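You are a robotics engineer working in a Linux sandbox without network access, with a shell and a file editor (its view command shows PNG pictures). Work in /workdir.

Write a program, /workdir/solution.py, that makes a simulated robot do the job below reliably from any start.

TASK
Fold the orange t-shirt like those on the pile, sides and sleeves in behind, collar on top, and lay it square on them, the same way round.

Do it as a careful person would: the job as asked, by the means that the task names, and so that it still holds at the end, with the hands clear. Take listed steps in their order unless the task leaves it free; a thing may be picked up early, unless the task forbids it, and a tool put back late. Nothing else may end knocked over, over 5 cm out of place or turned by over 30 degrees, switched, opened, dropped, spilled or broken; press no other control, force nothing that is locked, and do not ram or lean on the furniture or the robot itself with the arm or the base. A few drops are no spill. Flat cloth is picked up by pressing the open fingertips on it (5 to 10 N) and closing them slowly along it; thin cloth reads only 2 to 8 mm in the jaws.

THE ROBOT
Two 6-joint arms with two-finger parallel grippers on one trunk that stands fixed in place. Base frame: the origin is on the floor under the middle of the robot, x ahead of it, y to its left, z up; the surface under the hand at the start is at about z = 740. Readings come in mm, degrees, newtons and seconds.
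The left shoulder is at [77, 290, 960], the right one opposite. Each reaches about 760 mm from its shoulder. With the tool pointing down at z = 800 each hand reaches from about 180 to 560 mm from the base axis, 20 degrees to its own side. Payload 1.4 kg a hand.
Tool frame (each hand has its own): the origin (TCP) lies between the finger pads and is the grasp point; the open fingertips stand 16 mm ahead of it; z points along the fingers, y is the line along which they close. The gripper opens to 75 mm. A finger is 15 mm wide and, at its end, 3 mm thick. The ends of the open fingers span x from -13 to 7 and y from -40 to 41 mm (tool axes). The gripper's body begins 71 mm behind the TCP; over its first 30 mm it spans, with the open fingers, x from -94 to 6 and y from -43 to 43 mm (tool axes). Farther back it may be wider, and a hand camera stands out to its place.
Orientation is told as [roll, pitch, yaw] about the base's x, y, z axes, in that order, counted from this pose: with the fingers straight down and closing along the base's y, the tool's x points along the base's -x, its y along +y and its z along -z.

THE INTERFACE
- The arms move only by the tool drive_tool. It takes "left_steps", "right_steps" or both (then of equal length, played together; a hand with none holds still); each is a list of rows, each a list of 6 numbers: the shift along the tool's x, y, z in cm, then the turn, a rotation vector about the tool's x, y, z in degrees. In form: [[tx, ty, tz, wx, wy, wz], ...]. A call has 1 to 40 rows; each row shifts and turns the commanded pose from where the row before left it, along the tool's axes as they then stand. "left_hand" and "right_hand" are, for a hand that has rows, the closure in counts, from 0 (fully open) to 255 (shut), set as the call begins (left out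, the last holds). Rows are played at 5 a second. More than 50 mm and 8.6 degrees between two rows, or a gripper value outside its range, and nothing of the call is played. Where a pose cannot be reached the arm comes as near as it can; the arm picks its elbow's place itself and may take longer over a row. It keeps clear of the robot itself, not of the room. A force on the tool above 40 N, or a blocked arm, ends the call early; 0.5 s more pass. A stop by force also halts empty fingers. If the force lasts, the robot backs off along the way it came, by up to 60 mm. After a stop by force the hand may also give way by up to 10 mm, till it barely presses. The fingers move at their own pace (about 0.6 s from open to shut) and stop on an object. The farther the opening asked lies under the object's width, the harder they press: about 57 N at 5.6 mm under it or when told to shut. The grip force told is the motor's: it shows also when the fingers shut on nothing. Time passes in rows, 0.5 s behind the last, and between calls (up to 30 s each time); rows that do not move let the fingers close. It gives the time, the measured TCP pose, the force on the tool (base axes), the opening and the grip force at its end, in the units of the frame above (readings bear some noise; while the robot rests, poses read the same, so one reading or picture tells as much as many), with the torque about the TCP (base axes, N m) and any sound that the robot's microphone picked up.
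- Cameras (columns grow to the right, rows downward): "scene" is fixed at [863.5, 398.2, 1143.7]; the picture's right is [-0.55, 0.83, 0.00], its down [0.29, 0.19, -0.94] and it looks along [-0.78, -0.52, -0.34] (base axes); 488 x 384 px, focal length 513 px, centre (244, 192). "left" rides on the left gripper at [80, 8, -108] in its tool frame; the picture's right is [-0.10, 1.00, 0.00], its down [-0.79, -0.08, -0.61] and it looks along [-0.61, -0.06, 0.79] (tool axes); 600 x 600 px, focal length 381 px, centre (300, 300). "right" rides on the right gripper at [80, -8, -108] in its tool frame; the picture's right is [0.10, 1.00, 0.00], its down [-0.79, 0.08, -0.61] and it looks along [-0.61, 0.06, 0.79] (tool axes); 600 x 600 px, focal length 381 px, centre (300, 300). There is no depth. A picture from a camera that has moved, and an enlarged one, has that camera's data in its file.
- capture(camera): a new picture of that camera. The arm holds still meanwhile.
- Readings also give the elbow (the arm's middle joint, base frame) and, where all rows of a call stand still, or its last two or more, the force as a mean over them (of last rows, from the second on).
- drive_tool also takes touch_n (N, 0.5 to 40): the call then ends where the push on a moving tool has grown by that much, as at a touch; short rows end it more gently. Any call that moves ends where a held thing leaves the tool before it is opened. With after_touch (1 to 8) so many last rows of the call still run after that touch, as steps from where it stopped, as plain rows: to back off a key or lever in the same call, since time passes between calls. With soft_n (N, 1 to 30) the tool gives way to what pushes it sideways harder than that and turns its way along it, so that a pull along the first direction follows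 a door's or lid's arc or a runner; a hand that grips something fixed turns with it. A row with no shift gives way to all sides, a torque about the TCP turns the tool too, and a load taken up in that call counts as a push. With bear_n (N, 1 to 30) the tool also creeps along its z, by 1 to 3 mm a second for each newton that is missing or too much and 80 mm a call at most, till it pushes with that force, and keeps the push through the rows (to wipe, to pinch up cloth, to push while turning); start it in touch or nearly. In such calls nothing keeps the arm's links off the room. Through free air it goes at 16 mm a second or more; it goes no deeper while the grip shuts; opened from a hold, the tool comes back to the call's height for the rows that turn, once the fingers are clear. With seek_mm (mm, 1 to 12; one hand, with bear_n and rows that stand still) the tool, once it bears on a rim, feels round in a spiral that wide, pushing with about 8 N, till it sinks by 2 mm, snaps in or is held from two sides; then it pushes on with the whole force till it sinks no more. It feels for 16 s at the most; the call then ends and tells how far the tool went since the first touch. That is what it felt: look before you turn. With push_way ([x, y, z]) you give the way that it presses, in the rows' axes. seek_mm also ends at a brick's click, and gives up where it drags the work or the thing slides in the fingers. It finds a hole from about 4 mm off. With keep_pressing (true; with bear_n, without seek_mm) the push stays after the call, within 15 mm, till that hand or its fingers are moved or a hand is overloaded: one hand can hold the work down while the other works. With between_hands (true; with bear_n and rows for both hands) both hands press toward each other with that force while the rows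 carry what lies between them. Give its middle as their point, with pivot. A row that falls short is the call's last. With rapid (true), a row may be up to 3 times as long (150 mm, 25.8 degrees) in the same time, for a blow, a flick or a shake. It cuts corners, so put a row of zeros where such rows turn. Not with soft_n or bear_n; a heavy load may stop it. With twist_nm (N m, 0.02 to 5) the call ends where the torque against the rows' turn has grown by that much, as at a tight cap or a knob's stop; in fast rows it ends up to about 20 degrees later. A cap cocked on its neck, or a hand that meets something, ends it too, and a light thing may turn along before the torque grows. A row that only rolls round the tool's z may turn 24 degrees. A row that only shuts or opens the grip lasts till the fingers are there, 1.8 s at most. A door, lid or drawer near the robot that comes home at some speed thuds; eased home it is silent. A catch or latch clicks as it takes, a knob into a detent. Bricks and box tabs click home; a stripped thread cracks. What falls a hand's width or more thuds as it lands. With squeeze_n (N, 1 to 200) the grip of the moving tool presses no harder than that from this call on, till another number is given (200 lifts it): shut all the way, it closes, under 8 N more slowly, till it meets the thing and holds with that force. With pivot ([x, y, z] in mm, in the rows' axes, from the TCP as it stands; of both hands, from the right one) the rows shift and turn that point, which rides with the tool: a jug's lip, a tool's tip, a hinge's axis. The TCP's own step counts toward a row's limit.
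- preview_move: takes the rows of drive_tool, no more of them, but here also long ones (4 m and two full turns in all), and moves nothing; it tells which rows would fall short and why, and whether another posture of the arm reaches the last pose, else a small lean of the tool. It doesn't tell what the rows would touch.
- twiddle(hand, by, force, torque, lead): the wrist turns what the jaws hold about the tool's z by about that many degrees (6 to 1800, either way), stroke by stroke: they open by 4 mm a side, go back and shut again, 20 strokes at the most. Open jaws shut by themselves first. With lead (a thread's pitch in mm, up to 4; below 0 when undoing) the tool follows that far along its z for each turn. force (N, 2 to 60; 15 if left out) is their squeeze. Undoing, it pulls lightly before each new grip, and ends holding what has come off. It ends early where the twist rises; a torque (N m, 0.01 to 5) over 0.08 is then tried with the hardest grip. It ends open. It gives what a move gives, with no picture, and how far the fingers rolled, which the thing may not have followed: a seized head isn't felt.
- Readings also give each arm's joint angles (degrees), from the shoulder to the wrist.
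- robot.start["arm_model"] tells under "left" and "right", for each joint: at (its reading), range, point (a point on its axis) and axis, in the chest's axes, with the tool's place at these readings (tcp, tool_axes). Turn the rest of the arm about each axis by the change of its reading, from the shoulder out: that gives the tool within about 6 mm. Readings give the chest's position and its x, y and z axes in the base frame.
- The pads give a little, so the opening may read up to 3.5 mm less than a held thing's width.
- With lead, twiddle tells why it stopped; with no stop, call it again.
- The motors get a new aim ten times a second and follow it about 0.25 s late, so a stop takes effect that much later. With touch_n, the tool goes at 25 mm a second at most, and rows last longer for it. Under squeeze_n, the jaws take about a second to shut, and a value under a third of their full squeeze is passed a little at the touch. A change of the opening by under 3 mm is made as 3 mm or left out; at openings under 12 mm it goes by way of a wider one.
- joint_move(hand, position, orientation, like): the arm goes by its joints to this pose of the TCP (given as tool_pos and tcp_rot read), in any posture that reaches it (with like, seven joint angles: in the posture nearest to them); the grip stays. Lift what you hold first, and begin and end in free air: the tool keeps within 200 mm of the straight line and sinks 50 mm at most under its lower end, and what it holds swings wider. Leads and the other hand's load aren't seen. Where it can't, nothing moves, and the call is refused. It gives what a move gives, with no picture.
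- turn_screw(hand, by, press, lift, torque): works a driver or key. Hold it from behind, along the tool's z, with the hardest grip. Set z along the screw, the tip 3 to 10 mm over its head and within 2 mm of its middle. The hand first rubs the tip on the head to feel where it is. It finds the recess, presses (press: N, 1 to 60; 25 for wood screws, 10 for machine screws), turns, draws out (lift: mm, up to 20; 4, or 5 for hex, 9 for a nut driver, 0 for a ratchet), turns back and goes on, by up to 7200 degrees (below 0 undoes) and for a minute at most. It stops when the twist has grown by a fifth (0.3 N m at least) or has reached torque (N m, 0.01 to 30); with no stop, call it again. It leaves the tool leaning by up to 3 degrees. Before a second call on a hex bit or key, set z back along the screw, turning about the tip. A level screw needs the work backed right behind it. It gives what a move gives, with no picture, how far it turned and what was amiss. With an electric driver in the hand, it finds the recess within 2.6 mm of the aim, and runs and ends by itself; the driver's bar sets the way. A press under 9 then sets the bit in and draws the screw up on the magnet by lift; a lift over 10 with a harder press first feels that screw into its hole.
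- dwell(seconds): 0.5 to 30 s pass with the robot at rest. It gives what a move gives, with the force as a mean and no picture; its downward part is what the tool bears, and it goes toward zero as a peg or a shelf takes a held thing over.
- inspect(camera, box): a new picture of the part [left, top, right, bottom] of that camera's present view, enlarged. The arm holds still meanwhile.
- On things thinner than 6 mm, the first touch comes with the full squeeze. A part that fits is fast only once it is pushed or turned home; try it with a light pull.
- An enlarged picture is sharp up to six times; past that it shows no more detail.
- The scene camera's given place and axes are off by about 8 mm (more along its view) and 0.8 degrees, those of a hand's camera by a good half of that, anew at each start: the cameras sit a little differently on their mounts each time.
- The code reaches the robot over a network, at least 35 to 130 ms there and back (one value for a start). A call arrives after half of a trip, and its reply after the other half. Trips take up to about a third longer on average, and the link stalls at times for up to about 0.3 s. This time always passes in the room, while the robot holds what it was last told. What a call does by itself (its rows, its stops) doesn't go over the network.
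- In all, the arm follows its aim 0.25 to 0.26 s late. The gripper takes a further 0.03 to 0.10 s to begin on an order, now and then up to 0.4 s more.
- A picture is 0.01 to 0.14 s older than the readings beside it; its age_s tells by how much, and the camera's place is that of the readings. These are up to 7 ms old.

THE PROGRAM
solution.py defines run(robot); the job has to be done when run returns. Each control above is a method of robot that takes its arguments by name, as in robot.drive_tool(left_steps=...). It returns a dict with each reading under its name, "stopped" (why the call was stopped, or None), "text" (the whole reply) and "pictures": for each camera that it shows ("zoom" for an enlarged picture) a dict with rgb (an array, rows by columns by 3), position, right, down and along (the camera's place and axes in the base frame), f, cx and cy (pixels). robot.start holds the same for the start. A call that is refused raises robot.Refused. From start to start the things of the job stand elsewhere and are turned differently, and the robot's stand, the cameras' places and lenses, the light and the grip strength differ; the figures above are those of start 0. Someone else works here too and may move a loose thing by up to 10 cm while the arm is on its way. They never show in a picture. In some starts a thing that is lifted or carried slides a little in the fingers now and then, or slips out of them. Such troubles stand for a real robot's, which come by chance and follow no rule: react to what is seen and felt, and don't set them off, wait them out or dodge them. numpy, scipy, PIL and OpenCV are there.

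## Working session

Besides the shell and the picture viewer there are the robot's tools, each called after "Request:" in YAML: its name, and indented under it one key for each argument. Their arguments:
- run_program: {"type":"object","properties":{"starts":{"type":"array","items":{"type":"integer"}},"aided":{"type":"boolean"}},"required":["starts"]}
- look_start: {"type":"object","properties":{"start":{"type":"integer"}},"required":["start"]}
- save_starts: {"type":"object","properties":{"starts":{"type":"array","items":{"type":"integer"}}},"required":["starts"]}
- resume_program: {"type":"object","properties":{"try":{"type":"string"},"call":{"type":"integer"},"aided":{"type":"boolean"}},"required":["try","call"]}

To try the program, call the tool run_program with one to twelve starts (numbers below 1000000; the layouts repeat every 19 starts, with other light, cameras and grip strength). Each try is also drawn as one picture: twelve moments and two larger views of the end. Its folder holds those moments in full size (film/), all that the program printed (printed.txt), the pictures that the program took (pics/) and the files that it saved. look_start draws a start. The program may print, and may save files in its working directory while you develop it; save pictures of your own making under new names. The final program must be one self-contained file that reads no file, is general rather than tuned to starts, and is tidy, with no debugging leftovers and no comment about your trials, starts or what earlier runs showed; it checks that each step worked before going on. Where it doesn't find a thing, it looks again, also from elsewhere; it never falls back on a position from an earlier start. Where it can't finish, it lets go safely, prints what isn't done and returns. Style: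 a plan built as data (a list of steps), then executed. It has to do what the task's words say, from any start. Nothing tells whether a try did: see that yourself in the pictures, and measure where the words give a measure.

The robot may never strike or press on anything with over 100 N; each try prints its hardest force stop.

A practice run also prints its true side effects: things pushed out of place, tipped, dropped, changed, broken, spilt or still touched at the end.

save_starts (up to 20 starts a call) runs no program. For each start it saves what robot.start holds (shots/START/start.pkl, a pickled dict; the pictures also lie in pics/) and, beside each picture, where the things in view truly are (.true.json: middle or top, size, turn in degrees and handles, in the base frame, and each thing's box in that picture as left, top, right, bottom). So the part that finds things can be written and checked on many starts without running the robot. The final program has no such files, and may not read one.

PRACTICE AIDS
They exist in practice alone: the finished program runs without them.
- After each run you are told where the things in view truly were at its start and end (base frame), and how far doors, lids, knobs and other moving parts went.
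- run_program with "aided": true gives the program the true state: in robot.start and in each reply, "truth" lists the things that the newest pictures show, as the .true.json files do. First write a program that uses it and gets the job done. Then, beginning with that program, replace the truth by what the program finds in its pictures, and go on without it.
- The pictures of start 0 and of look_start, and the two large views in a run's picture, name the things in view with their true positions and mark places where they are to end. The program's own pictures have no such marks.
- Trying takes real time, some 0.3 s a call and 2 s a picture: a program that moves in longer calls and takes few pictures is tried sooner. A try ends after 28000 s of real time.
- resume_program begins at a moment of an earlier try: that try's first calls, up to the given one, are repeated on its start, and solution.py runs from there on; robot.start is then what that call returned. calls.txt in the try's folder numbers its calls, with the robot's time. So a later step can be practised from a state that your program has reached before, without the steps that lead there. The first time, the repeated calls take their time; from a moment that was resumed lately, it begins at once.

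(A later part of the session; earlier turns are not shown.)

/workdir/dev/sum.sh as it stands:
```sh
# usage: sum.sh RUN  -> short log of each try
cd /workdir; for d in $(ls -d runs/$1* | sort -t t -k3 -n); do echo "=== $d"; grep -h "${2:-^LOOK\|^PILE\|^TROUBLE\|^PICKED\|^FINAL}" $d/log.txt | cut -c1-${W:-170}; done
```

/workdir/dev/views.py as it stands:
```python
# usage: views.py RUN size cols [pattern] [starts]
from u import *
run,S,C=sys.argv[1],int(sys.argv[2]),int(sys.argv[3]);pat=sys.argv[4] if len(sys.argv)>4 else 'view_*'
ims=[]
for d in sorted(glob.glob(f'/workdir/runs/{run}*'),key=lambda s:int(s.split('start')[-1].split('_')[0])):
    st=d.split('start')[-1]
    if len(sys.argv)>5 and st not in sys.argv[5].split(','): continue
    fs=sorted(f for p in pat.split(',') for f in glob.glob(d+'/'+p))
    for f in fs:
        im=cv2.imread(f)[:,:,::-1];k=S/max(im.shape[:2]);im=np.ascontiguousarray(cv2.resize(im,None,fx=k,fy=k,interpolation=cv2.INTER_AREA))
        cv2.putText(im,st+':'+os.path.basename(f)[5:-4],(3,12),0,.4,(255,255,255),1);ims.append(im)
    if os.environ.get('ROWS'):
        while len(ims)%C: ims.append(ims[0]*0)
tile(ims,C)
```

```bash
cd /workdir; cat src/kin.py src/cal.py; ls runs
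```

```text
import itertools
import math

import cv2
import numpy as np
from scipy import ndimage
from scipy.spatial import cKDTree
from scipy.spatial.distance import cdist
from scipy.spatial.transform import Rotation

# ---------------------------------------------------------------- geometry (mm, degrees)

UP = np.array([0.0, 0.0, 1.0])


def norm(v):
    return np.linalg.norm(v, axis=-1)


def unit(v):
    v = np.asarray(v, float)
    return v / np.maximum(norm(v), 1e-9)[..., None]


def dot(a, b):
    return (a * b).sum(-1)


def wrap(angle, period=360.0):
    return (angle + period / 2) % period - period / 2


def heading(v):
    v = np.asarray(v, float)
    return np.degrees(np.arctan2(v[..., 1], v[..., 0]))


def way(angle):
    return np.stack([np.cos(np.radians(angle)), np.sin(np.radians(angle))], -1)


def across(v):
    return np.stack([-v[..., 1], v[..., 0]], -1)


def at_height(xy, z):
    xy = np.asarray(xy, float)[..., :2]
    return np.concatenate([xy, (np.zeros(xy.shape[:-1]) + z)[..., None]], -1)


def turn(vector):
    return Rotation.from_rotvec(np.asarray(vector, float), degrees=True).as_matrix()


def turn_of(matrix):
    return Rotation.from_matrix(matrix).as_rotvec(degrees=True)


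def grid(*axes):
    return np.stack(np.meshgrid(*axes, indexing="ij"), -1).reshape(-1, len(axes)).astype(float)


def disc(radius):
    size = 2 * int(round(radius)) + 1
    return cv2.getStructuringElement(cv2.MORPH_ELLIPSE, (size, size))


def blur(image, sigma):
    return cv2.GaussianBlur(np.asarray(image, np.float32), (0, 0), sigma)


# ---------------------------------------------------------------- the arms

HANDS = ("left", "right")
SIDE = {"left": 1.0, "right": -1.0}
OTHER = {"left": "right", "right": "left"}
BASE = {hand: np.array([60.0, 300.0 * SIDE[hand], 960.0]) for hand in HANDS}
DOWN = np.diag([-1.0, 1.0, -1.0])
LOW = np.array([-148.0, -60.0, 24.0, -88.0, 12.0, -118.0])
HIGH = np.array([173.0, 118.0, 165.0, 88.0, 168.0, 118.0])
UPPER_ARM, FOREARM, FOREARM_KINK, WRIST = 264.0, 252.2, 13.76, 74.0
TCP = np.array([43.9, 0.0, 166.3])            # from the wrist's centre, in tool axes
TIP = TCP + [3.0, 0.0, 16.0]                  # between the fingertips
LENS = TCP + [80.0, 0.0, -108.0]
FULL_OPENING = 75.0


def attitude(yaw, lean, roll=0.0):
    """Tool axes: fingers down, rolled about themselves, leaned forward, then turned by yaw."""
    angles = np.stack(np.broadcast_arrays(yaw, -np.asarray(lean, float), roll), -1)
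    matrix = Rotation.from_euler("ZYZ", angles.reshape(-1, 3), degrees=True).as_matrix()
    return (matrix @ DOWN).reshape(angles.shape[:-1] + (3, 3))


def links(hand, joints):
    """Shoulder, elbow, wrist joint, wrist centre and tool axes."""
    side = SIDE[hand]
    q = np.moveaxis(np.radians(joints), -1, 0)[..., None]
    out = np.concatenate([np.cos(q[0]), -side * np.sin(q[0]), 0 * q[0]], -1)

    def along(angle):
        return np.sin(angle) * out + np.cos(angle) * UP

    pitch = q[1] + q[2] + q[3]
    shoulder = BASE[hand] + 20.0 * out
    elbow = shoulder + UPPER_ARM * along(q[1])
    wrist = elbow + FOREARM * along(q[1] + q[2] - math.radians(FOREARM_KINK))
    swing = side * (q[4] - math.pi / 2)
    z = np.cos(swing) * along(pitch) + np.sin(swing) * np.cross(UP, out)
    back = -along(pitch - math.pi / 2)
    x = np.cos(q[5]) * back - side * np.sin(q[5]) * np.cross(z, back)
    return shoulder, elbow, wrist, wrist + WRIST * along(pitch), np.stack([x, np.cross(z, x), z], -1)


def pose_of(hand, joints, point=TIP):
    *_, centre, axes = links(hand, joints)
    return centre + axes @ point, axes


def joints_for(hand, place, axes, point=TIP):
    """Joint angles for a pose; out of reach the elbow comes out beyond its range."""
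    side = SIDE[hand]
    w = place - axes @ point - BASE[hand]
    out = unit(w * [1.0, 1.0, 0.0])
    x, z = axes[..., 0], axes[..., 2]
    pitch = np.arctan2(dot(z, out), z[..., 2]) % (2 * math.pi)
    swing = np.arcsin(np.clip(dot(z, np.cross(UP, out)), -1, 1))
    back = np.cos(pitch)[..., None] * out - np.sin(pitch)[..., None] * UP
    roll = np.arctan2(dot(np.cross(back, x), z), dot(back, x))
    u, v = dot(w, out) - 20.0 - WRIST * np.sin(pitch), w[..., 2] - WRIST * np.cos(pitch)
    bend = np.arccos(np.clip((u * u + v * v - UPPER_ARM ** 2 - FOREARM ** 2) / (2 * UPPER_ARM * FOREARM), -1, 1))
    lift = np.arctan2(u, v) - np.arctan2(FOREARM * np.sin(bend), UPPER_ARM + FOREARM * np.cos(bend))
    bend = bend + math.radians(FOREARM_KINK)
    return np.degrees(np.stack([-side * np.arctan2(out[..., 1], out[..., 0]), lift, bend, pitch - lift - bend,
                                math.pi / 2 + side * swing, -side * roll], -1))


def slack(joints):
    return np.minimum(joints - LOW, HIGH - joints).min(-1)


HAND_BALLS = np.array([[0, 0, 0, 42], [0, 0, 50, 36], [0, 0, 90, 48], [25, 35, 100, 26], [25, -35, 100, 26],
                       [-25, 35, 100, 26], [-25, -35, 100, 26], [35, 15, 135, 24], [35, -15, 135, 24],
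                       [44, 0, 165, 20], [75, 0, 50, 14], [130, 0, 50, 24]], float)
BALL_RADII = np.r_[[42.0] * 4, [40.0] * 4, HAND_BALLS[:, 3]]


def balls(hand, joints):
    """Centres of spheres (BALL_RADII) that wrap the arm, the gripper and its camera."""
    shoulder, elbow, wrist, centre, axes = links(hand, joints)
    arm = [a + (b - a) * k for a, b in ((shoulder, elbow), (elbow, wrist)) for k in (0.25, 0.5, 0.75, 1.0)]
    tool = centre[..., None, :] + np.einsum("...ij,kj->...ki", axes, HAND_BALLS[:, :3])
    return np.concatenate([np.stack(arm, -2), tool], -2)


def arms_gap(joints):
    a, b = (balls(hand, joints[hand]) for hand in HANDS)
    return (norm(a[..., :, None, :] - b[..., None, :, :]) - BALL_RADII[:, None] - BALL_RADII).min((-1, -2))


def trunk_distance(points):
    """Distance from the beam that carries the arms and from the post on it."""
    beam = norm(np.maximum(np.abs(points - [10.0, 0.0, 860.0]) - [135.0, 385.0, 35.0], 0))
    return np.minimum(beam, norm(points[..., :2]) - 45.0)


def trunk_gap(hand, joints):
    return (trunk_distance(balls(hand, joints)) - BALL_RADII)[..., 6:].min(-1)


def outward(hand, place):
    return heading(np.asarray(place)[..., :2] - BASE[hand][:2])


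def distance(hand, place):
    return norm(np.asarray(place)[..., :2] - BASE[hand][:2])


# ---------------------------------------------------------------- pictures and self-calibration

TABLE_Z = 740.0
GRIPPER_IN_VIEW = np.array([[0, 600], [0, 395], [150, 228], [238, 228], [238, 405], [355, 405], [355, 228],
                            [450, 228], [600, 395], [600, 600]])
FINGER_ENDS = np.array([[5.5, -39.3, 16.0], [5.5, 39.3, 16.0]]) + TCP


def colours(rgb):
    """Masks of orange cloth and of the green table top."""
    r, g, b = cv2.split(blur(rgb, 0.8))
    return (r > 1.4 * g) & (r > 2.0 * b) & (r > 35), (g > 1.15 * r + 3) & (g > 0.8 * b) & (g > 25)


def find_fingertips(rgb):
    cloth, table = colours(rgb)
    found = {}
    for finger, left in enumerate((140, 350)):
        other = (~(cloth | table))[215:315, left:left + 110].astype(np.uint8)
        other = cv2.morphologyEx(other, cv2.MORPH_OPEN, np.ones((3, 3), np.uint8))
        rows, columns = np.nonzero(other)
        if not len(rows) or not 10 < rows.min() < 78:
            continue
        top = rows.min()
        if all(4 < other[top + k].sum() < 14 + k for k in (6, 12, 20)) and np.ptp(columns[rows < top + 20]) < 34:
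            found[finger] = np.array([left + columns[rows < top + 5].mean() + 0.5, 215.0 + top])
    return found


class Chart:
    """A raster over a level rectangle: rows run toward the robot, columns to its right."""

    def __init__(self, low, high, step):
        self.high, self.step = np.asarray(high, float), step
        self.shape = tuple(int(n) for n in (self.high - low) / step)

    def places(self):
        return self.high - np.moveaxis(np.indices(self.shape, np.float32), 0, -1) * self.step

    def place(self, pixels):
        return self.high - np.asarray(pixels, float)[..., ::-1] * self.step

    def pixel(self, places):
        return ((self.high - np.asarray(places, float)[..., :2]) / self.step)[..., ::-1]

    def read(self, image, places):
        column, row = np.moveaxis(np.rint(self.pixel(places)).astype(int), -1, 0)
        return image[np.clip(row, 0, self.shape[0] - 1), np.clip(column, 0, self.shape[1] - 1)]

    def fill(self, polygon):
        corners = np.rint(self.pixel(polygon) * 8).astype(np.int32)
        return cv2.fillPoly(np.zeros(self.shape, np.uint8), [corners], 1, shift=3) > 0


TABLE_CHART = Chart((-100, -950), (1100, 950), 2.5)


def gravity_load(hand, joints):
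    """Rough torque of the arm's own weight on each joint (N m)."""
    nudged = joints + np.r_[np.eye(6), -np.eye(6)] * 0.5
    _, elbow, wrist, centre, axes = links(hand, nudged)
    energy = 9.81e-3 * (1.1 * elbow[:, 2] + wrist[:, 2] + (centre + axes @ [9.0, 0.0, 56.0])[:, 2])
    return (energy[:6] - energy[6:]) / math.radians(1)


def error_terms(hand, joints):
    """Linear map from zero offsets, sag and play to the error of each joint's reading."""
    load = gravity_load(hand, joints)
    return np.hstack([np.eye(6), -np.diag(load), -np.diag(np.tanh(load / 0.06))])


class Shot:
    """A hand camera's picture, with the best known place of the camera."""

    def __init__(self, hand, picture, joints):
        self.hand, self.joints, self.rgb = hand, joints, np.asarray(picture["rgb"], np.uint8)
        self.focal, self.centre = picture["f"], np.array([picture["cx"], picture["cy"]])
        self.position = np.array(picture["position"], float)
        self.axes = np.column_stack([picture["right"], picture["down"], picture["along"]])
        wrist, tool = pose_of(hand, joints, np.zeros(3))
        self.mount = tool.T @ (self.position - wrist), tool.T @ self.axes
        self.terms = error_terms(hand, joints)
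        self.clear = cv2.fillPoly(np.ones(self.rgb.shape[:2], np.uint8), [GRIPPER_IN_VIEW], 0)

    def camera(self, errors):
        """The camera's place and axes, given errors of the joints (6) and of its mount (6)."""
        wrist, tool = pose_of(self.hand, self.joints + errors[..., :6], np.zeros(3))
        position = wrist + np.einsum("...ij,...j->...i", tool, self.mount[0] + errors[..., 6:9])
        return position, tool @ self.mount[1] @ turn(errors[..., 9:12])

    def pixel(self, points):
        v = (points - self.position) @ self.axes
        return v[..., :2] / np.maximum(v[..., 2:], 1.0) * self.focal + self.centre

    def rays(self, pixels):
        return at_height((pixels - self.centre) / self.focal, 1.0)

    def place(self, pixels, z):
        v = self.rays(pixels) @ self.axes.T
        return self.position[:2] + v[..., :2] * (z - self.position[2]) / np.minimum(v[..., 2:], -1e-3)

    def laid_on(self, chart, z, *images):
        """The images as they would lie on a level plane at that height."""
        frame = np.column_stack([[0, -chart.step, 0], [-chart.step, 0, 0], at_height(chart.high, z) - self.position])
        lens = np.array([[self.focal, 0, self.centre[0] - 0.5], [0, self.focal, self.centre[1] - 0.5], [0, 0, 1]])
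        return [cv2.warpPerspective(image, lens @ self.axes.T @ frame, chart.shape[::-1],
                                    flags=cv2.INTER_LINEAR | cv2.WARP_INVERSE_MAP) for image in images]

    def hide_balls(self, centres, radii):
        depths = (centres - self.position) @ self.axes[:, 2]
        sizes = self.focal * radii * norm(centres - self.position) / np.maximum(depths, 1.0) ** 2
        for pixel, size, depth in zip(self.pixel(centres), sizes, depths):
            if depth > 60 and np.abs(pixel - self.centre).max() < 1.2 * self.focal:
                cv2.circle(self.clear, tuple(pixel.astype(int).tolist()), int(size), 0, -1)

    def silhouette(self, corners):
        hull = cv2.convexHull(np.clip(self.pixel(corners), -9000, 9000).astype(np.int32))
        return cv2.fillPoly(np.zeros_like(self.clear), [hull], 1) > 0

    def steepness(self):
        """For each pixel, how squarely it looks down; zero on the robot and toward the horizon."""
        size = self.rgb.shape[1::-1]
        pixels = np.stack(np.meshgrid(*(np.arange(5, n, 10) for n in size)), -1)
        down = cv2.resize((-unit(self.rays(pixels)) @ self.axes[2]).astype(np.float32), size)
        return down * (down > 0.3) * self.clear


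class Grain:
    """The mottle of the table top in one shot, seen from above."""
    PATCH = 16

    def __init__(self, shot, z):
        self.position, self.axes = shot.position, shot.axes
        table = cv2.erode((colours(shot.rgb)[1] & (shot.steepness() > 0.4)).astype(np.uint8), disc(4))
        fineness = (shot.position[2] - z) / shot.focal / TABLE_CHART.step
        light = blur(np.log(shot.rgb.sum(2, dtype=np.float32) + 10), max(0.4, 0.5 / fineness))
        light, table = shot.laid_on(TABLE_CHART, z, light, table.astype(np.float32))
        table = (table > 0.99).astype(np.float32)

        def mean(image, sigma):
            return blur(image * table, sigma) / np.maximum(blur(table, sigma), 1e-3)

        mottle = mean(light, 1.0) - mean(light, 3.0)
        table = cv2.erode(table, disc(3))
        self.mottle = mottle * table / (np.sqrt(mean(mottle ** 2, 6.0)) + 1e-3)
        self.usable = cv2.blur(table, (2 * self.PATCH,) * 2) > 0.75
        self.z = z

    def rays(self, pixels):
        v = (at_height(TABLE_CHART.place(pixels), self.z) - self.position) @ self.axes
        return v / v[:, 2:]

    def match(self, other, search):
        """Rays of both cameras that meet the same spots of the table, or None."""
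        half, edge = self.PATCH, self.PATCH + search
        spots = np.argwhere((self.usable & other.usable)[edge:-edge - 1:18, edge:-edge - 1:18]) * 18 + edge
        pairs = []
        for row, column in spots[::len(spots) // 70 + 1]:
            score = cv2.matchTemplate(other.mottle[row - edge:row + edge + 1, column - edge:column + edge + 1],
                                      self.mottle[row - half:row + half + 1, column - half:column + half + 1],
                                      cv2.TM_CCORR) / (2 * half + 1) ** 2
            y, x = np.unravel_index(score.argmax(), score.shape)
            if 0 < y < 2 * search and 0 < x < 2 * search and score[y, x] > 0.15:
                dx, dy = ((a - c) / (2 * (a - 2 * b + c)) for a, b, c in (score[y, x - 1:x + 2], score[y - 1:y + 2, x]))
                pairs.append([[column, row], [column + x + dx - search, row + y + dy - search]])
        if len(pairs) < 7:
            return None
        here, there = (np.ascontiguousarray(p) for p in np.moveaxis(np.array(pairs, np.float32), 1, 0))
        fit, good = cv2.estimateAffine2D(here, there, ransacReprojThreshold=1.6)
        if fit is None or good.sum() < max(7, 0.3 * len(pairs)) or np.abs(fit[:, :2] - np.eye(2)).max() > 0.2:
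            return None
        good = good[:, 0] > 0
        return self.rays(here[good]), other.rays(there[good])


class Calibration:
    """Finds the errors of the joint readings and camera mounts from overlapping views of the table."""
    HAND_SPREAD = np.r_[[1.3, 0.7, 1.3, 2.5, 1.7, 2.8], [0, 0.06, 0.1, 0.5, 0.4, 0], [0, 0, 0, 0.3, 0.3, 0.2],
                        [3.5] * 3, [0.4] * 3]
    SHOT_SPREAD = np.array([0.2, 0.12, 0.12, 0.15, 0.25, 0.2])
    SHARED = 2 * len(HAND_SPREAD) + 1

    def __init__(self):
        self.shots, self.grains, self.ties = [], [], {}
        self.fingertips = {(hand, finger): [] for hand in HANDS for finger in (0, 1)}
        self.values = np.zeros(self.SHARED)

    @property
    def table_z(self):
        return TABLE_Z + self.values[0]

    def part(self, hand):
        first = 1 + HANDS.index(hand) * len(self.HAND_SPREAD)
        return np.arange(first, first + len(self.HAND_SPREAD))

    def joint_error(self, hand, joints):
        return error_terms(hand, joints) @ self.values[self.part(hand)[:18]]

    def chain(self, index):
        """Linear map from all unknowns to one shot's joint errors, mount errors and table height."""
        shot = self.shots[index]
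        part = self.part(shot.hand)
        chain = np.zeros((13, len(self.values)))
        chain[:6, part[:18]] = shot.terms
        chain[6:12, part[18:]] = chain[:6, self.SHARED + 6 * index:self.SHARED + 6 * index + 6] = np.eye(6)
        chain[12, 0] = 1.0
        return chain

    def add(self, shot, fingers_open):
        self.shots.append(shot)
        self.values = np.r_[self.values, np.zeros(6)]
        index = len(self.shots) - 1
        shot.position, shot.axes = shot.camera(self.chain(index) @ self.values)
        self.grains.append(Grain(shot, self.table_z))
        if fingers_open:
            for finger, pixel in find_fingertips(shot.rgb).items():
                self.fingertips[shot.hand, finger].append(pixel)
        self.tie(index, 10 if self.settled(shot.hand) else 36)
        self.solve()

    def settled(self, hand):
        return len({i for pair in self.ties for i in pair if self.shots[i].hand == hand}) >= 5

    def tie(self, index, search):
        grain = self.grains[index]
        shared = [(grain.usable[::6, ::6] & other.usable[::6, ::6]).sum() for other in self.grains[:index]]
        for other in np.argsort(shared)[::-1][:5]:
            rays = grain.match(self.grains[other], search)
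            if rays is not None:
                self.ties[index, int(other)] = rays

    def refine(self):
        self.grains = [Grain(shot, self.table_z) for shot in self.shots]
        self.ties = {}
        for index in range(1, len(self.shots)):
            self.tie(index, 12)
        self.solve()

    def solve(self):
        spread = np.r_[2.0, self.HAND_SPREAD, self.HAND_SPREAD, np.tile(self.SHOT_SPREAD, len(self.shots))]
        prior = 1.0 / np.maximum(spread, 1e-4) ** 2
        chains = [self.chain(index) for index in range(len(self.shots))]
        nudges = np.r_[np.zeros((1, 13)), np.eye(13) * 0.01]
        for tolerance in (40.0, 12.0, 4.0, 2.5):
            errors = [chain @ self.values + nudges for chain in chains]
            cameras = [shot.camera(e) for shot, e in zip(self.shots, errors)]
            normal, slope = np.diag(prior), prior * self.values

            def on_table(index, rays):
                position, axes = cameras[index]
                v = rays @ axes.transpose(0, 2, 1)
                drop = TABLE_Z + errors[index][:, 12] - position[:, 2]
                spots = (position[:, None, :2] + v[..., :2] * drop[:, None, None] / v[..., 2:]).reshape(14, -1)
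                return spots[0], (spots[1:] - spots[0]).T / 0.01

            for (a, b), (rays_a, rays_b) in self.ties.items():
                (spots_a, slopes_a), (spots_b, slopes_b) = on_table(a, rays_a), on_table(b, rays_b)
                miss = spots_a - spots_b
                weight = np.repeat(0.25 / (1 + (norm(miss.reshape(-1, 2)) / tolerance) ** 2), 2)
                slopes, chain = np.hstack([slopes_a, -slopes_b]), np.vstack([chains[a], chains[b]])
                used = np.flatnonzero(chain.any(0))
                slopes = slopes @ chain[:, used]
                normal[np.ix_(used, used)] += slopes.T @ (slopes * weight[:, None])
                slope[used] += slopes.T @ (weight * miss)
            for (hand, finger), pixels in self.fingertips.items():
                if pixels:
                    index = next(i for i, shot in enumerate(self.shots) if shot.hand == hand)
                    shot, e = self.shots[index], errors[index]
                    v = np.einsum("ki,kij->kj", FINGER_ENDS[finger] - shot.mount[0] - e[:, 6:9],
                                  shot.mount[1] @ turn(e[:, 9:12]))
                    seen = v[:, :2] / v[:, 2:] * shot.focal + shot.centre
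                    slopes = (seen[1:] - seen[0]).T / 0.01 @ chains[index]
                    normal += slopes.T @ slopes / 4.0
                    slope += slopes.T @ (seen[0] - np.median(pixels, 0)) / 4.0
            self.values -= np.linalg.solve(normal, slope)
        for shot, chain in zip(self.shots, chains):
            shot.position, shot.axes = shot.camera(chain @ self.values)


002_start1
003_start0
004_start0
005_start0
005_start1
005_start11
005_start15
005_start17
005_start4
006_start0
006_start14
006_start5
006_start7
006_start8
006_start9
007_start0
007_start114
007_start133
007_start152
007_start171
007_start19
007_start190
007_start209
007_start38
007_start57
007_start76
007_start95
008_start76
009_start19
010_start19
011_start19
012_start19
013_start19
014_start19
015_start19
016_start0
016_start19
016_start38
016_start57
017_start19
018_start19
019_start19
020_start19
021_start19
022_start19
023_start0
023_start2
023_start6
023_start9
```

```bash
cd /workdir; sh dev/sum.sh 023; cd dev; ROWS=1 python3 views.py 023 330 6
```

```text
=== runs/023_start0
LOOK 15 mid [361.3  70.8] 47 fit 239 print 0.22 area 35363.0 open 0.24 top 813.0 [] []
PILE [ 468.6 -340.2] 2.5 [  2.  224.  -92.7  92.7] 775.3 table 739.7 WORK [440. 110.] 70.0
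PICKED [3.3, 2.8]
LOOK 28 mid [576.8 166.7] 6 fit 475 print 0.17 area 88698.0 open 0.59 top 781.0 ['ends'] []
TROUBLE the left hand holds no cloth
LOOK 38 mid [573.8 167.3] 6 fit 463 print 0.14 area 89005.0 open 0.6 top 776.0 ['ends'] []
PICKED [2.0, 3.6]
LOOK 53 mid [676.9 131.4] 71 fit 570 print 0.17 area 89016.0 open 0.58 top 777.0 ['ends'] []
PICKED [2.8, 2.2]
LOOK 64 mid [501.3 101.4] 63 fit 859 print 0.7 area 131211.0 open 0.87 top 770.0 ['side 1'] [] 
PICKED [1.9, 4.0]
LOOK 80 mid [535.   65.7] -173 fit 435 print 0.22 area 102392.0 open 0.67 top 776.0 ['hem'] []
=== runs/023_start2
LOOK 15 mid [397.4 162.9] -4 fit 238 print 0.23 area 35131.0 open 0.24 top 813.0 [] []
PILE [ 496.8 -217.8] -2.0 [  1.  225.5 -92.3  90.7] 774.0 table 738.5 WORK [440. 140.] 86.0
PICKED [4.4, 2.5]
LOOK 32 mid [590.4  83.6] 136 fit 478 print 0.18 area 94298.0 open 0.61 top 779.0 ['ends'] []
PICKED [7.6, 3.1]
LOOK 45 mid [617.8 136.7] 0 fit 625 print 0.19 area 98563.0 open 0.65 top 773.0 ['ends'] []
PICKED [3.4, 2.5]
LOOK 59 mid [454.1 103.4] 93 fit 503 print 0.25 area 91288.0 open 0.59 top 781.0 ['side 1'] []
PICKED [8.2, 2.7]
LOOK 73 mid [613.7 188.6] 146 fit 496 print 0.14 area 85065.0 open 0.56 top 774.0 ['ends'] []
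PICKED [6.5, 2.5]
LOOK 86 mid [643.9 135. ] -5 fit 611 print 0.22 area 95951.0 open 0.63 top 773.0 ['ends'] []
=== runs/023_start6
LOOK 15 mid [443.3 267.9] 94 fit 232 print 0.25 area 35700.0 open 0.24 top 813.0 [] []
PILE [ 449.1 -203. ] 2.0 [  0.5 225.5 -93.3  95.7] 773.5 table 739.7 WORK [430. 160.] 70.0
PICKED [2.6, 2.0]
LOOK 29 mid [513.4 184.8] 176 fit 744 print 0.47 area 120902.0 open 0.77 top 780.0 ['ends'] []
PICKED [2.3, 2.9]
LOOK 43 mid [658.3 177.6] 74 fit 399 print 0.13 area 93421.0 open 0.61 top 785.0 ['ends'] []
PICKED [2.3, 2.0]
LOOK 58 mid [642.2 171.6] -136 fit 301 print 0.16 area 59206.0 open 0.4 top 787.0 ['ends'] []
PICKED [2.9, 2.6]
LOOK 75 mid [652.9 131.2] -132 fit 251 print 0.15 area 51590.0 open 0.35 top 785.0 ['ends'] []
PICKED [3.2, 2.6]
LOOK 91 mid [739.8 166.7] -42 fit 265 print 0.15 area 51589.0 open 0.34 top 785.0 ['ends'] []
=== runs/023_start9
LOOK 15 mid [388.2 146.6] 90 fit 233 print 0.2 area 34557.0 open 0.24 top 813.0 [] []
PILE [ 495.8 -304.3] 2.0 [  3.5 226.5 -92.   92.3] 775.2 table 740.4 WORK [450. 100.] 78.0
PICKED [2.0, 3.2]
LOOK 29 mid [523.4 128. ] 27 fit 543 print 0.25 area 115084.0 open 0.75 top 779.0 ['ends'] []
PICKED [2.3, 2.9]
LOOK 40 mid [420.1  45.5] 70 fit 147 print 0.8 area 94680.0 open 0.65 top 781.0 ['side 1'] [] 
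PICKED [2.3, 2.9]
LOOK 51 mid [552.4  33.8] -14 fit 387 print 0.23 area 90669.0 open 0.6 top 801.0 ['side 1'] []
PICKED [3.0, 4.0]
LOOK 66 mid [685.6 115.6] 140 fit 382 print 0.1 area 66755.0 open 0.45 top 809.0 ['ends'] []
PICKED [2.9, 3.2]
LOOK 80 mid [690.2  95.5] 131 fit 390 print 0.25 area 70134.0 open 0.46 top 807.0 ['ends'] []
```

View /workdir/pics/a.png

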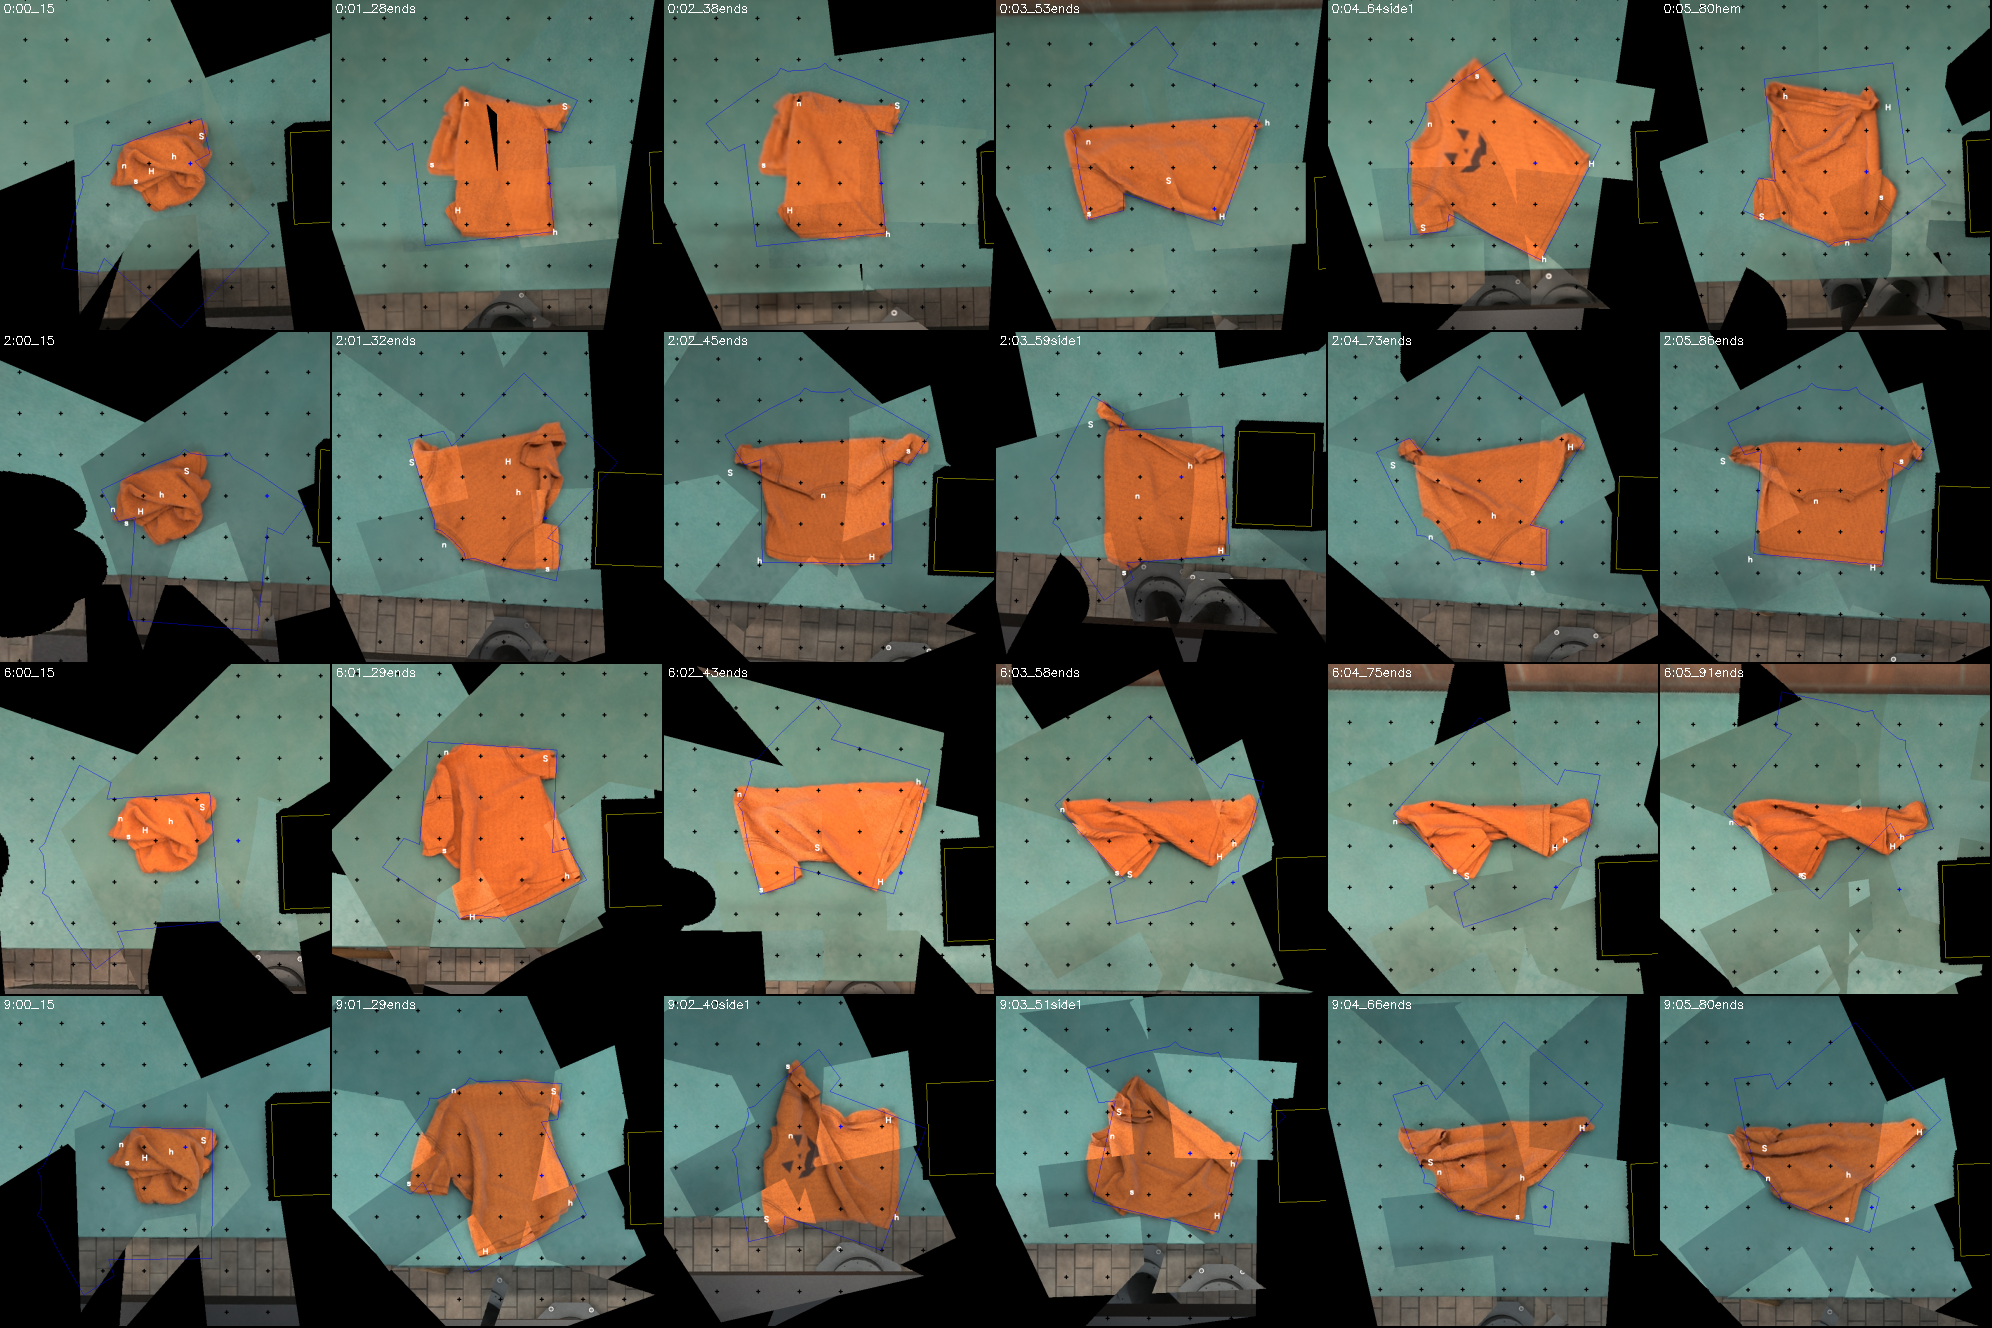

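```bash
cd /workdir; which gcc cc g++ clang; cut -c1-200 runs/023_start0/log.txt | sed -n 8,200p; cat dev/fake.py dev/u.py
```

```text
PILE [ 468.6 -340.2] 2.5 [  2.  224.  -92.7  92.7] 775.3 table 739.7 WORK [440. 110.] 70.0
## ['spread'] real 40
CARRY cost 3.8 [(1, ('left', 'right'))]
    [462 174 740 -57   0] [588 -21 740  18  31]
    [462 174 890 -57   8] [588 -21 890  18  38]
    [ 420  226 1210  -15   55] [ 420   -6 1210   60   67]
16 real 45 sim 24.6  | l16 [462 173 794 -57   0] miss [0 1 1] F [-0.4  0.7 -0.1] w 36.0 | r16 [590 -23 798  18  31] miss [-2  2 -3] F [-2.4 -1.2 -0.8] w 36.0
17 real 51 sim 25.4  | l1 [462 174 764 -57   0] miss [-1  0  0] F [-1.3 -0.7  1. ] w 36.0 | r1 [591 -21 768  18  31] miss [-4  0 -5] F [-1.  -0.4  0.5] w 36.0
18 real 67 sim 26.8  | l4 [462 173 742 -57   0] miss [ -9   2 -15] F [-0.7 -0.5  8.5] w 36.0 | r4 [589 -19 745  18  32] miss [-20 -11 -35] F [ 0.2 -0.6  6. ] w 36.0
19 real 140 sim 33.0  | l4 [458 171 742 -57   0] miss [ -5   4 -15] F [-0.1 -0.9  8.9] w 3.4 | r4 [589 -14 744  18  33] miss [-20 -16 -35] F [-1.6 -0.5  6.8] w 2.8
20 real 156 sim 34.0  | l2 [459 172 747 -57   0] miss [3 1 2] F [ 2.7 -1.1  0.5] w 3.3 | r2 [587 -17 754  18  31] miss [ 0 -4 -4] F [-3.2 -0.7 -0.8] w 2.8
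PICKED [3.3, 2.8]
21 real 201 sim 37.5  | l13 [ 417  224 1207  -15   54] miss [3 2 3] F [0.7 0.  2.2] w 3.2 | r13 [ 419   -5 1211   60   67] miss [ 1 -1 -2] F [ 0.5  1.5 -0.4] w 2.8
22 real 212 sim 38.3  | l1 [ 416  234 1210  -17   55] miss [ 4 10 -1] F [ 1.9 -2.8  1.6] w 3.3 | r1 [ 420  -19 1214   61   68] miss [ 0 -5 -5] F [1.9 2.9 2.1] w 2.8
23 real 256 sim 42.9  | l19 [670 231 764 -16  38] miss [5 6 5] F [-4.3 -0.1  0.8] w 3.2 | r19 [668 -12 772  31  55] miss [ 7 -5 -2] F [-3.9 -0.5  1.1] w 2.8
24 real 268 sim 44.5  | l2 [674 234 767 -16  38] miss [1 3 3] F [-2.   0.   0.2] w 30.2 | r2 [670 -13 775  31  56] miss [ 5 -4 -5] F [-2.3 -0.5  0.3] w 29.7
25 real 276 sim 45.5  | l2 [674 236 813 -15  37] miss [ 1  2 11] F [1.  0.3 0.2] w 30.2 | r2 [669 -17 812  31  54] miss [ 6  0 13] F [-1.6 -0.1 -1.1] w 29.7
26 real 282 sim 50.0  | l19 [ 307  190 1101   98  -37] miss [ 0 -2  1] F [0.6 0.4 1.5] w 74.7 | r19 [ 344  -65 1183  -90  -48] miss [-1  3 -2] F [ 0.4  0.8 -0.3] w 75.0
LOOK 28 mid [576.8 166.7] 6 fit 475 print 0.17 area 88698.0 open 0.59 top 781.0 ['ends'] []
## ['spread'] real 286
CARRY cost 4.8 [(1, ('left', 'right'))]
    [715 207 739   1  44] [389   9 739  61   8]
    [715 207 889  16  55] [389   9 889  61  16]
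    [ 420  301 1209   15   55] [ 420  -81 1209   30   55]
29 real 291 sim 56.5  | l21 [715 208 796   1  44] miss [ 1 -1 -1] F [-4.8  0.9  0.9] w 35.8 | r21 [390   6 794  61   8] miss [0 2 1] F [ 0.7  0.7 -0.3] w 36.0
30 real 296 sim 57.3  | l1 [716 208 766   1  44] miss [-1 -1 -2] F [-1.5  0.5  0.9] w 35.8 | r1 [390   7 764  61   8] miss [-1  2  0] F [0.3 0.4 0. ] w 36.0
31 real 308 sim 58.7  | l4 [720 205 744   1  46] miss [-25   3 -41] F [-0.7  0.9  6. ] w 35.8 | r4 [389   9 741  61   8] miss [ -8  -5 -16] F [ 0.  -0.7  9.2] w 35.9
32 real 363 sim 64.9  | l4 [724 201 744   1  47] miss [-28   8 -41] F [-1.8  0.2  5.5] w 0.0 | r4 [391   9 741  61   8] miss [-10  -5 -16] F [-0.3 -0.6  7.4] w 3.5
33 real 386 sim 66.1  | l2 [719 204 749   1  45] miss [-3  3  1] F [ 2.6 -0.5 -1.1] w 0.0 | r2 [390   6 744  61   7] miss [0 3 6] F [-0.2  0.5 -1.1] w 3.5
TROUBLE the left hand holds no cloth
34 real 404 sim 67.2  | l2 [718 204 748   1  45] miss [-3  3  1] F [ 0.9 -0.2 -0. ] w 36.0 | r2 [388   6 744  62   7] miss [1 3 5] F [ 0.2  0.3 -0.5] w 35.5
35 real 413 sim 68.3  | l2 [711 206 790   1  43] miss [4 1 9] F [ 0.5  0.8 -2.5] w 36.0 | r2 [389   7 796  62   7] miss [0 2 3] F [ 0.  -0.4 -1.2] w 35.5
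36 real 418 sim 73.1  | l21 [ 328  162 1090   98  -43] miss [1 1 2] F [1.5 0.  0.5] w 75.0 | r21 [ 255 -114 1221  -97  -51] miss [1 0 0] F [ 1.  -0.6  0.2] w 74.5
LOOK 38 mid [573.8 167.3] 6 fit 463 print 0.14 area 89005.0 open 0.6 top 776.0 ['ends'] []
## ['spread'] real 422
CARRY cost 4.3 [(1, ('left', 'right'))]
    [699 222 739   5  44] [387   6 739  65   8]
    [699 222 889   5  44] [387   6 889  65  16]
    [ 420  300 1209    0   55] [ 420  -80 1209   30   55]
39 real 428 sim 79.8  | l22 [697 223 795   5  44] miss [ 2 -1 -1] F [-5.3  0.3  0.6] w 36.0 | r22 [389   3 797  64   8] miss [-1  2 -3] F [-3.1 -2.6  0.5] w 35.5
40 real 432 sim 80.8  | l1 [700 223 769   5  45] miss [-1  0 -6] F [-2.7  0.1  1.2] w 36.0 | r1 [388   6 766  65   8] miss [-1  0 -3] F [0.5 1.  1. ] w 35.5
41 real 448 sim 82.2  | l4 [707 224 744   5  46] miss [-28   1 -42] F [0.1 0.1 5.6] w 36.0 | r4 [388   5 741  65   8] miss [ -9  -6 -17] F [-1.4 -0.6  6.1] w 35.5
42 real 514 sim 88.4  | l4 [709 222 744   5  47] miss [-30   2 -42] F [-1.1  0.2  6. ] w 2.0 | r4 [390   4 741  65   8] miss [-11  -6 -17] F [0.3 0.2 7.7] w 3.6
43 real 524 sim 89.4  | l2 [705 222 749   5  46] miss [-6  0  0] F [ 3.1 -0.3 -0.3] w 2.0 | r2 [389   3 744  65   7] miss [-1  3  6] F [-1.1 -0.3 -0.5] w 3.6
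PICKED [2.0, 3.6]
44 real 547 sim 92.8  | l14 [ 416  299 1210    0   55] miss [ 4  1 -1] F [ 0.   0.  -0.7] w 2.0 | r14 [ 416  -85 1206   31   54] miss [4 5 4] F [-0.8 -0.3 -1.7] w 3.6
45 real 552 sim 93.7  | l1 [ 417  314 1210    0   55] miss [3 3 0] F [-0.6 -0.2 -0.2] w 2.0 | r1 [ 416  -98 1207   31   55] miss [4 1 2] F [0.6 1.3 1.4] w 3.6
46 real 556 sim 94.4  | l1 [ 418  329 1207   -1   55] miss [2 6 2] F [-1.  -2.3 -2.3] w 2.0 | r1 [ 417 -109 1207   31   55] miss [ 3 -6  2] F [1.6 2.9 2.1] w 3.6
47 real 561 sim 95.2  | l1 [ 419  340 1208   -2   55] miss [ 1 13  2] F [-1.8 -3.1 -2.4] w 2.0 | r1 [ 417 -118 1211   33   56] miss [  3 -14  -1] F [1.  3.5 0.1] w 3.7
48 real 590 sim 99.9  | l19 [676 335 771  -1  38] miss [-1  9 -2] F [-4.3 -0.8 -0.3] w 2.1 | r19 [ 673 -112  770   32   44] miss [  2 -12   0] F [-0.7  2.4  0.3] w 3.6
49 real 598 sim 101.1  | l2 [678 338 774   0  38] miss [-3  6 -5] F [-3.1 -0.3  0.8] w 30.1 | r2 [ 676 -117  770   31   44] miss [-1 -7 -1] F [-2.9 -0.   0.3] w 29.6
50 real 599 sim 102.1  | l2 [674 339 814   0  37] miss [ 1  5 10] F [-1.5  0.2 -0.8] w 30.1 | r2 [ 673 -120  815   31   43] miss [ 2 -4  9] F [ 0.3 -0.2 -0.1] w 29.6
51 real 603 sim 106.3  | l18 [ 273  171 1175  106  -38] miss [ 4 -2 -2] F [ 0.2 -0.3  0.8] w 74.9 | r18 [ 329 -115 1188  -91  -49] miss [0 1 1] F [0.9 0.1 0.9] w 74.7
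LOOK 53 mid [676.9 131.4] 71 fit 570 print 0.17 area 89016.0 open 0.58 top 777.0 ['ends'] []
## ['spread'] real 607
CARRY cost 7.4 [(1, ('left', 'right'))]
    [493 303 740  15   8] [492  -3 740  30  24]
    [493 303 940  15  24] [492  -3 940  30  31]
    [ 311  306 1273   -4   67] [ 201  -13 1164   71   44]
    [ 255  327 1273    5   67] [ 201    7 1164   65   44]
    [ 255  327 1218    5   55] [ 201    7 1109   65   31]
    [ 347  293 1110   -5   31] [ 231  -26 1001   55   16]
    [ 460  252 1002   -5   24] [344 -67 893  25   8]
    [611 197 863  -5  31] [ 495 -122  754   25   16]
    [714 160 756  -8  44] [ 495 -122  756   37   16]
54 real 612 sim 112.3  | l17 [492 302 795  15   8] miss [1 1 0] F [-0.2 -1.1  0.7] w 35.9 | r17 [491  -3 797  29  24] miss [ 1  0 -2] F [ 0.2  0.4 -0.1] w 35.8
55 real 614 sim 113.1  | l1 [494 306 763  15   8] miss [-1 -3  0] F [-1.   0.5  0.6] w 35.9 | r1 [494  -1 765  30  24] miss [-2 -1 -2] F [0.2 0.5 1.2] w 35.8
56 real 622 sim 114.5  | l4 [490 304 740  15   8] miss [ -8  -4 -13] F [-0.4  0.2  5. ] w 35.9 | r4 [492  -2 743  30  24] miss [-14 -11 -24] F [-2.  -1.3  7.3] w 35.8
57 real 640 sim 116.7  | l4 [490 302 740  14   8] miss [ -8  -2 -13] F [-1.   0.3  6.2] w 2.8 | r4 [493   2 742  30  25] miss [-15 -15 -24] F [-1.1 -0.3  7.1] w 2.2
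58 real 646 sim 117.7  | l2 [490 303 745  15   7] miss [ 3 -1  5] F [ 0.4 -0.4 -0.9] w 2.8 | r2 [490  -1 746  30  24] miss [ 2 -2  4] F [-0.4 -0.5 -0.6] w 2.2
PICKED [2.8, 2.2]
59 real 702 sim 125.1  | l34 [712 152 761  -8  44] miss [ 2  8 -5] F [-5.3 -0.3  2. ] w 2.8 | r34 [ 501 -117  757   38   17] miss [-6 -5 -1] F [-0.9  0.6 -0.9] w 2.0
60 real 718 sim 126.7  | l2 [710 148 756  -9  44] miss [ 4 12 -1] F [ 1.9 -0.7 -0.1] w 29.8 | r2 [ 498 -119  756   37   17] miss [-3 -3 -1] F [-0.8  0.   0.5] w 30.0
61 real 725 sim 127.7  | l2 [709 156 798  -8  43] miss [ 5  4 13] F [ 0.9 -0.5 -1.1] w 29.8 | r2 [ 492 -123  809   37   16] miss [3 1 2] F [ 1.3  1.1 -0.1] w 30.0
62 real 732 sim 132.2  | l19 [ 280  162 1111   98  -33] miss [1 0 1] F [-0.5  0.4 -0.8] w 75.0 | r19 [ 330 -124 1232 -101  -51] miss [-2  0  4] F [0.8 1.8 1.2] w 75.0
LOOK 64 mid [501.3 101.4] 63 fit 859 print 0.7 area 131211.0 open 0.87 top 770.0 ['side 1'] [] 
  ends [ 13. 420.] [  8. 420.] [ 28. 422.] [ 18. 422.] [ 22. 422.] edges [-206.  136.] [-175.  232.] [-156.  154.] [-148.  159.] [-133.  161.] pr [145.5   3.9]
## ['spread'] real 736
CARRY cost 3.5 [(1, ('left', 'right'))]
    [283  -3 740 -39   0] [ 521 -107  740   21   16]
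    [283  -3 890 -39   8] [ 521 -107  890   21   24]
    [ 420  240 1210  -15   55] [ 420  -20 1210   45   55]
65 real 741 sim 138.5  | l19 [282  -4 795 -38   0] miss [1 1 0] F [ 1.5  0.6 -0.2] w 36.0 | r19 [ 520 -107  796   21   16] miss [ 0  1 -2] F [-1.5  0.2 -0.7] w 36.0
66 real 742 sim 139.3  | l1 [282  -4 762 -38   0] miss [1 1 1] F [-0.1 -0.3  0.1] w 36.0 | r1 [ 521 -107  765   21   16] miss [-1  0 -1] F [ 0.4  0.2 -0.1] w 36.0
67 real 750 sim 140.7  | l4 [282  -4 744 -39   0] miss [ -3   7 -13] F [-0.5  1.4  9.3] w 36.0 | r4 [ 520 -108  742   21   16] miss [-11  -4 -20] F [ 0.3 -0.1  6.6] w 36.0
68 real 811 sim 146.9  | l4 [281  -4 744 -39   0] miss [ -1   7 -13] F [-0.5 -0.5  7.8] w 1.9 | r4 [ 520 -105  742   22   16] miss [-12  -6 -21] F [-2.1 -0.6  7.3] w 4.0
69 real 820 sim 147.9  | l2 [280  -3 747 -39   0] miss [3 0 3] F [ 0.7 -0.7  0.2] w 1.9 | r2 [ 517 -107  744   22   15] miss [3 0 5] F [-0.8 -0.1 -0.2] w 4.0
PICKED [1.9, 4.0]
70 real 844 sim 151.4  | l14 [ 417  231 1208  -17   55] miss [3 8 2] F [-1.3 -1.3 -1.8] w 1.9 | r14 [ 421  -15 1207   46   55] miss [-1 -5  3] F [-1.6  0.3 -2.8] w 4.1
71 real 851 sim 152.3  | l1 [ 417  241 1211  -18   55] miss [ 3 16 -1] F [-0.7 -3.7 -2.7] w 1.9 | r1 [ 417  -23 1213   47   57] miss [  3 -14  -4] F [2.5 5.2 3. ] w 4.1
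72 real 887 sim 157.0  | l19 [672 235 768 -16  38] miss [3 9 2] F [ 0.  -1.4  0. ] w 1.9 | r19 [670 -14 773  31  55] miss [  5 -10  -3] F [-2.9 -0.1  0.6] w 4.0
73 real 897 sim 158.2  | l2 [675 241 769 -16  39] miss [0 3 1] F [ 0.3 -0.2  0.4] w 29.9 | r2 [672 -16 774  31  56] miss [ 3 -8 -4] F [-2.4 -0.5  0.6] w 30.0
74 real 904 sim 159.4  | l2 [673 243 816 -16  37] miss [2 1 9] F [ 0.2  0.4 -1.1] w 29.9 | r2 [672 -23 816  31  54] miss [ 3 -1  9] F [ 2.4  1.2 -1. ] w 30.0
75 real 908 sim 164.1  | l20 [ 344   85 1078 -156  -33] miss [1 2 2] F [ 0.6 -0.2  0.1] w 74.7 | r20 [ 360 -135 1157  -97  -44] miss [ 1  0 -1] F [0.6 0.6 0.2] w 74.8
78 real 914 sim 167.2  | l5 [ 342  -49 1106 -152  -10] miss [1 0 0] F [-1.6  2.7 -2.6] w 74.7 | r5 [ 408 -170 1121 -102  -30] miss [0 2 3] F [-1.2 -1.5 -2.1] w 74.8
LOOK 80 mid [535.   65.7] -173 fit 435 print 0.22 area 102392.0 open 0.67 top 776.0 ['hem'] []
# offline: work places for all layouts
import os;os.chdir('/tmp')
exec(open('/workdir/solution.py').read());log=print
L={0:(463,-353,1,215),2:(513,-203,1,265),3:(463,-253,1,215),6:(463,-203,1,215),9:(513,-303,1,265),10:(463,-303,1,215),16:(513,-253,1,265),1:(789,-134,46,204),17:(718,-205,46,104),15:(612,113,46,259),11:(148,-577,-44,259)}
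def scene_of(k):
    x,y,a,e=L[k];p=Pile.__new__(Pile);p.frame=Frame((x,y),a,(110,0));p.box=np.array([[0,220.],[-90,90]]);p.top,p.bottom=782,740
    t=Table.__new__(Table);t.depth=TABLE_CHART.places()@way(a-1)-e;return t,p
if __name__=='__main__':
  for k in L:
    t,p=scene_of(k);t0=time.time()
    try: f=find_work_place(t,p)
    except Trouble as e: print(k,e);continue
    print(k,f.place(MIDDLE),f.angle,round(time.time()-t0,1),end=' ')
    j=Job.__new__(Job);j.work_place=f;j.pile=p
    class R: table_z=740.
    j.rig=R
    pl={h:f.place([220,76*SIDE[h]]) for h in HANDS};st=half_fold_way(pl,740,p)
    for nm,w in [('x%d'%s,[side_fold_way(by_hand(f.place([45,83*s]),f.place([400,83*s])),-s*f.left,740)]) for s in(1,-1)]+[('lay',[st+laying_way(st[-1][4],p)[1:]]),('L3',j.side_lay_ways(HANDS,np.array([[650,360],[330,260.]]),np.array([[100,232],[410,143.]])))]:
        try: c=first_carry(w,p.floor);print(nm,round(float(c.cost),1),len(c.pinches),end=' | ')
        except Trouble as e: print(nm,e,end=' | ')
    print()
import sys,pickle,glob,time,os
for _f in os.environ.get('MODS','kin cal').split(): exec(compile(open(f'/workdir/src/{_f}.py').read(),f'/workdir/src/{_f}.py','exec'))
np.set_printoptions(suppress=True,linewidth=200,precision=2)
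def load(run): return [pickle.load(open(f,'rb')) for f in sorted(glob.glob(f'/workdir/runs/{run}/snap_*.pkl'))]
def tile(ims,C,name='a'):
    ims=list(ims);H=max(i.shape[0] for i in ims);W=max(i.shape[1] for i in ims)
    ims=[cv2.copyMakeBorder(i if i.ndim==3 else np.dstack([i]*3),0,H-i.shape[0]+2,0,W-i.shape[1]+2,cv2.BORDER_CONSTANT) for i in ims]
    C=min(C,len(ims))
    while len(ims)%C: ims.append(ims[0]*0)
    cv2.imwrite(f'/workdir/pics/{name}.png',np.vstack([np.hstack(ims[i:i+C]) for i in range(0,len(ims),C)])[:,:,::-1])
def load(run):
    D=[pickle.load(open(f,'rb')) for f in sorted(glob.glob(f'/workdir/runs/{run}/snap_*.pkl'))]
    for d in D:
        if d['rgb'].ndim==1: d['rgb']=cv2.imdecode(d['rgb'],1)
    return D
def stance_of(hand, joints):
    place, axes = pose_of(hand, joints)
    yaw = heading(axes[:, 1]) - 90.0
    yaw = outward(hand, place) + wrap(yaw - outward(hand, place))
    return np.r_[place, yaw, math.degrees(math.atan2(axes[:2, 2] @ way(yaw), -axes[2, 2]))]which: no gcc in (/usr/local/sbin:/usr/local/bin:/usr/sbin:/usr/bin:/sbin:/bin)
which: no cc in (/usr/local/sbin:/usr/local/bin:/usr/sbin:/usr/bin:/sbin:/bin)
which: no g++ in (/usr/local/sbin:/usr/local/bin:/usr/sbin:/usr/bin:/sbin:/bin)
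which: no clang in (/usr/local/sbin:/usr/local/bin:/usr/sbin:/usr/bin:/sbin:/bin)
```

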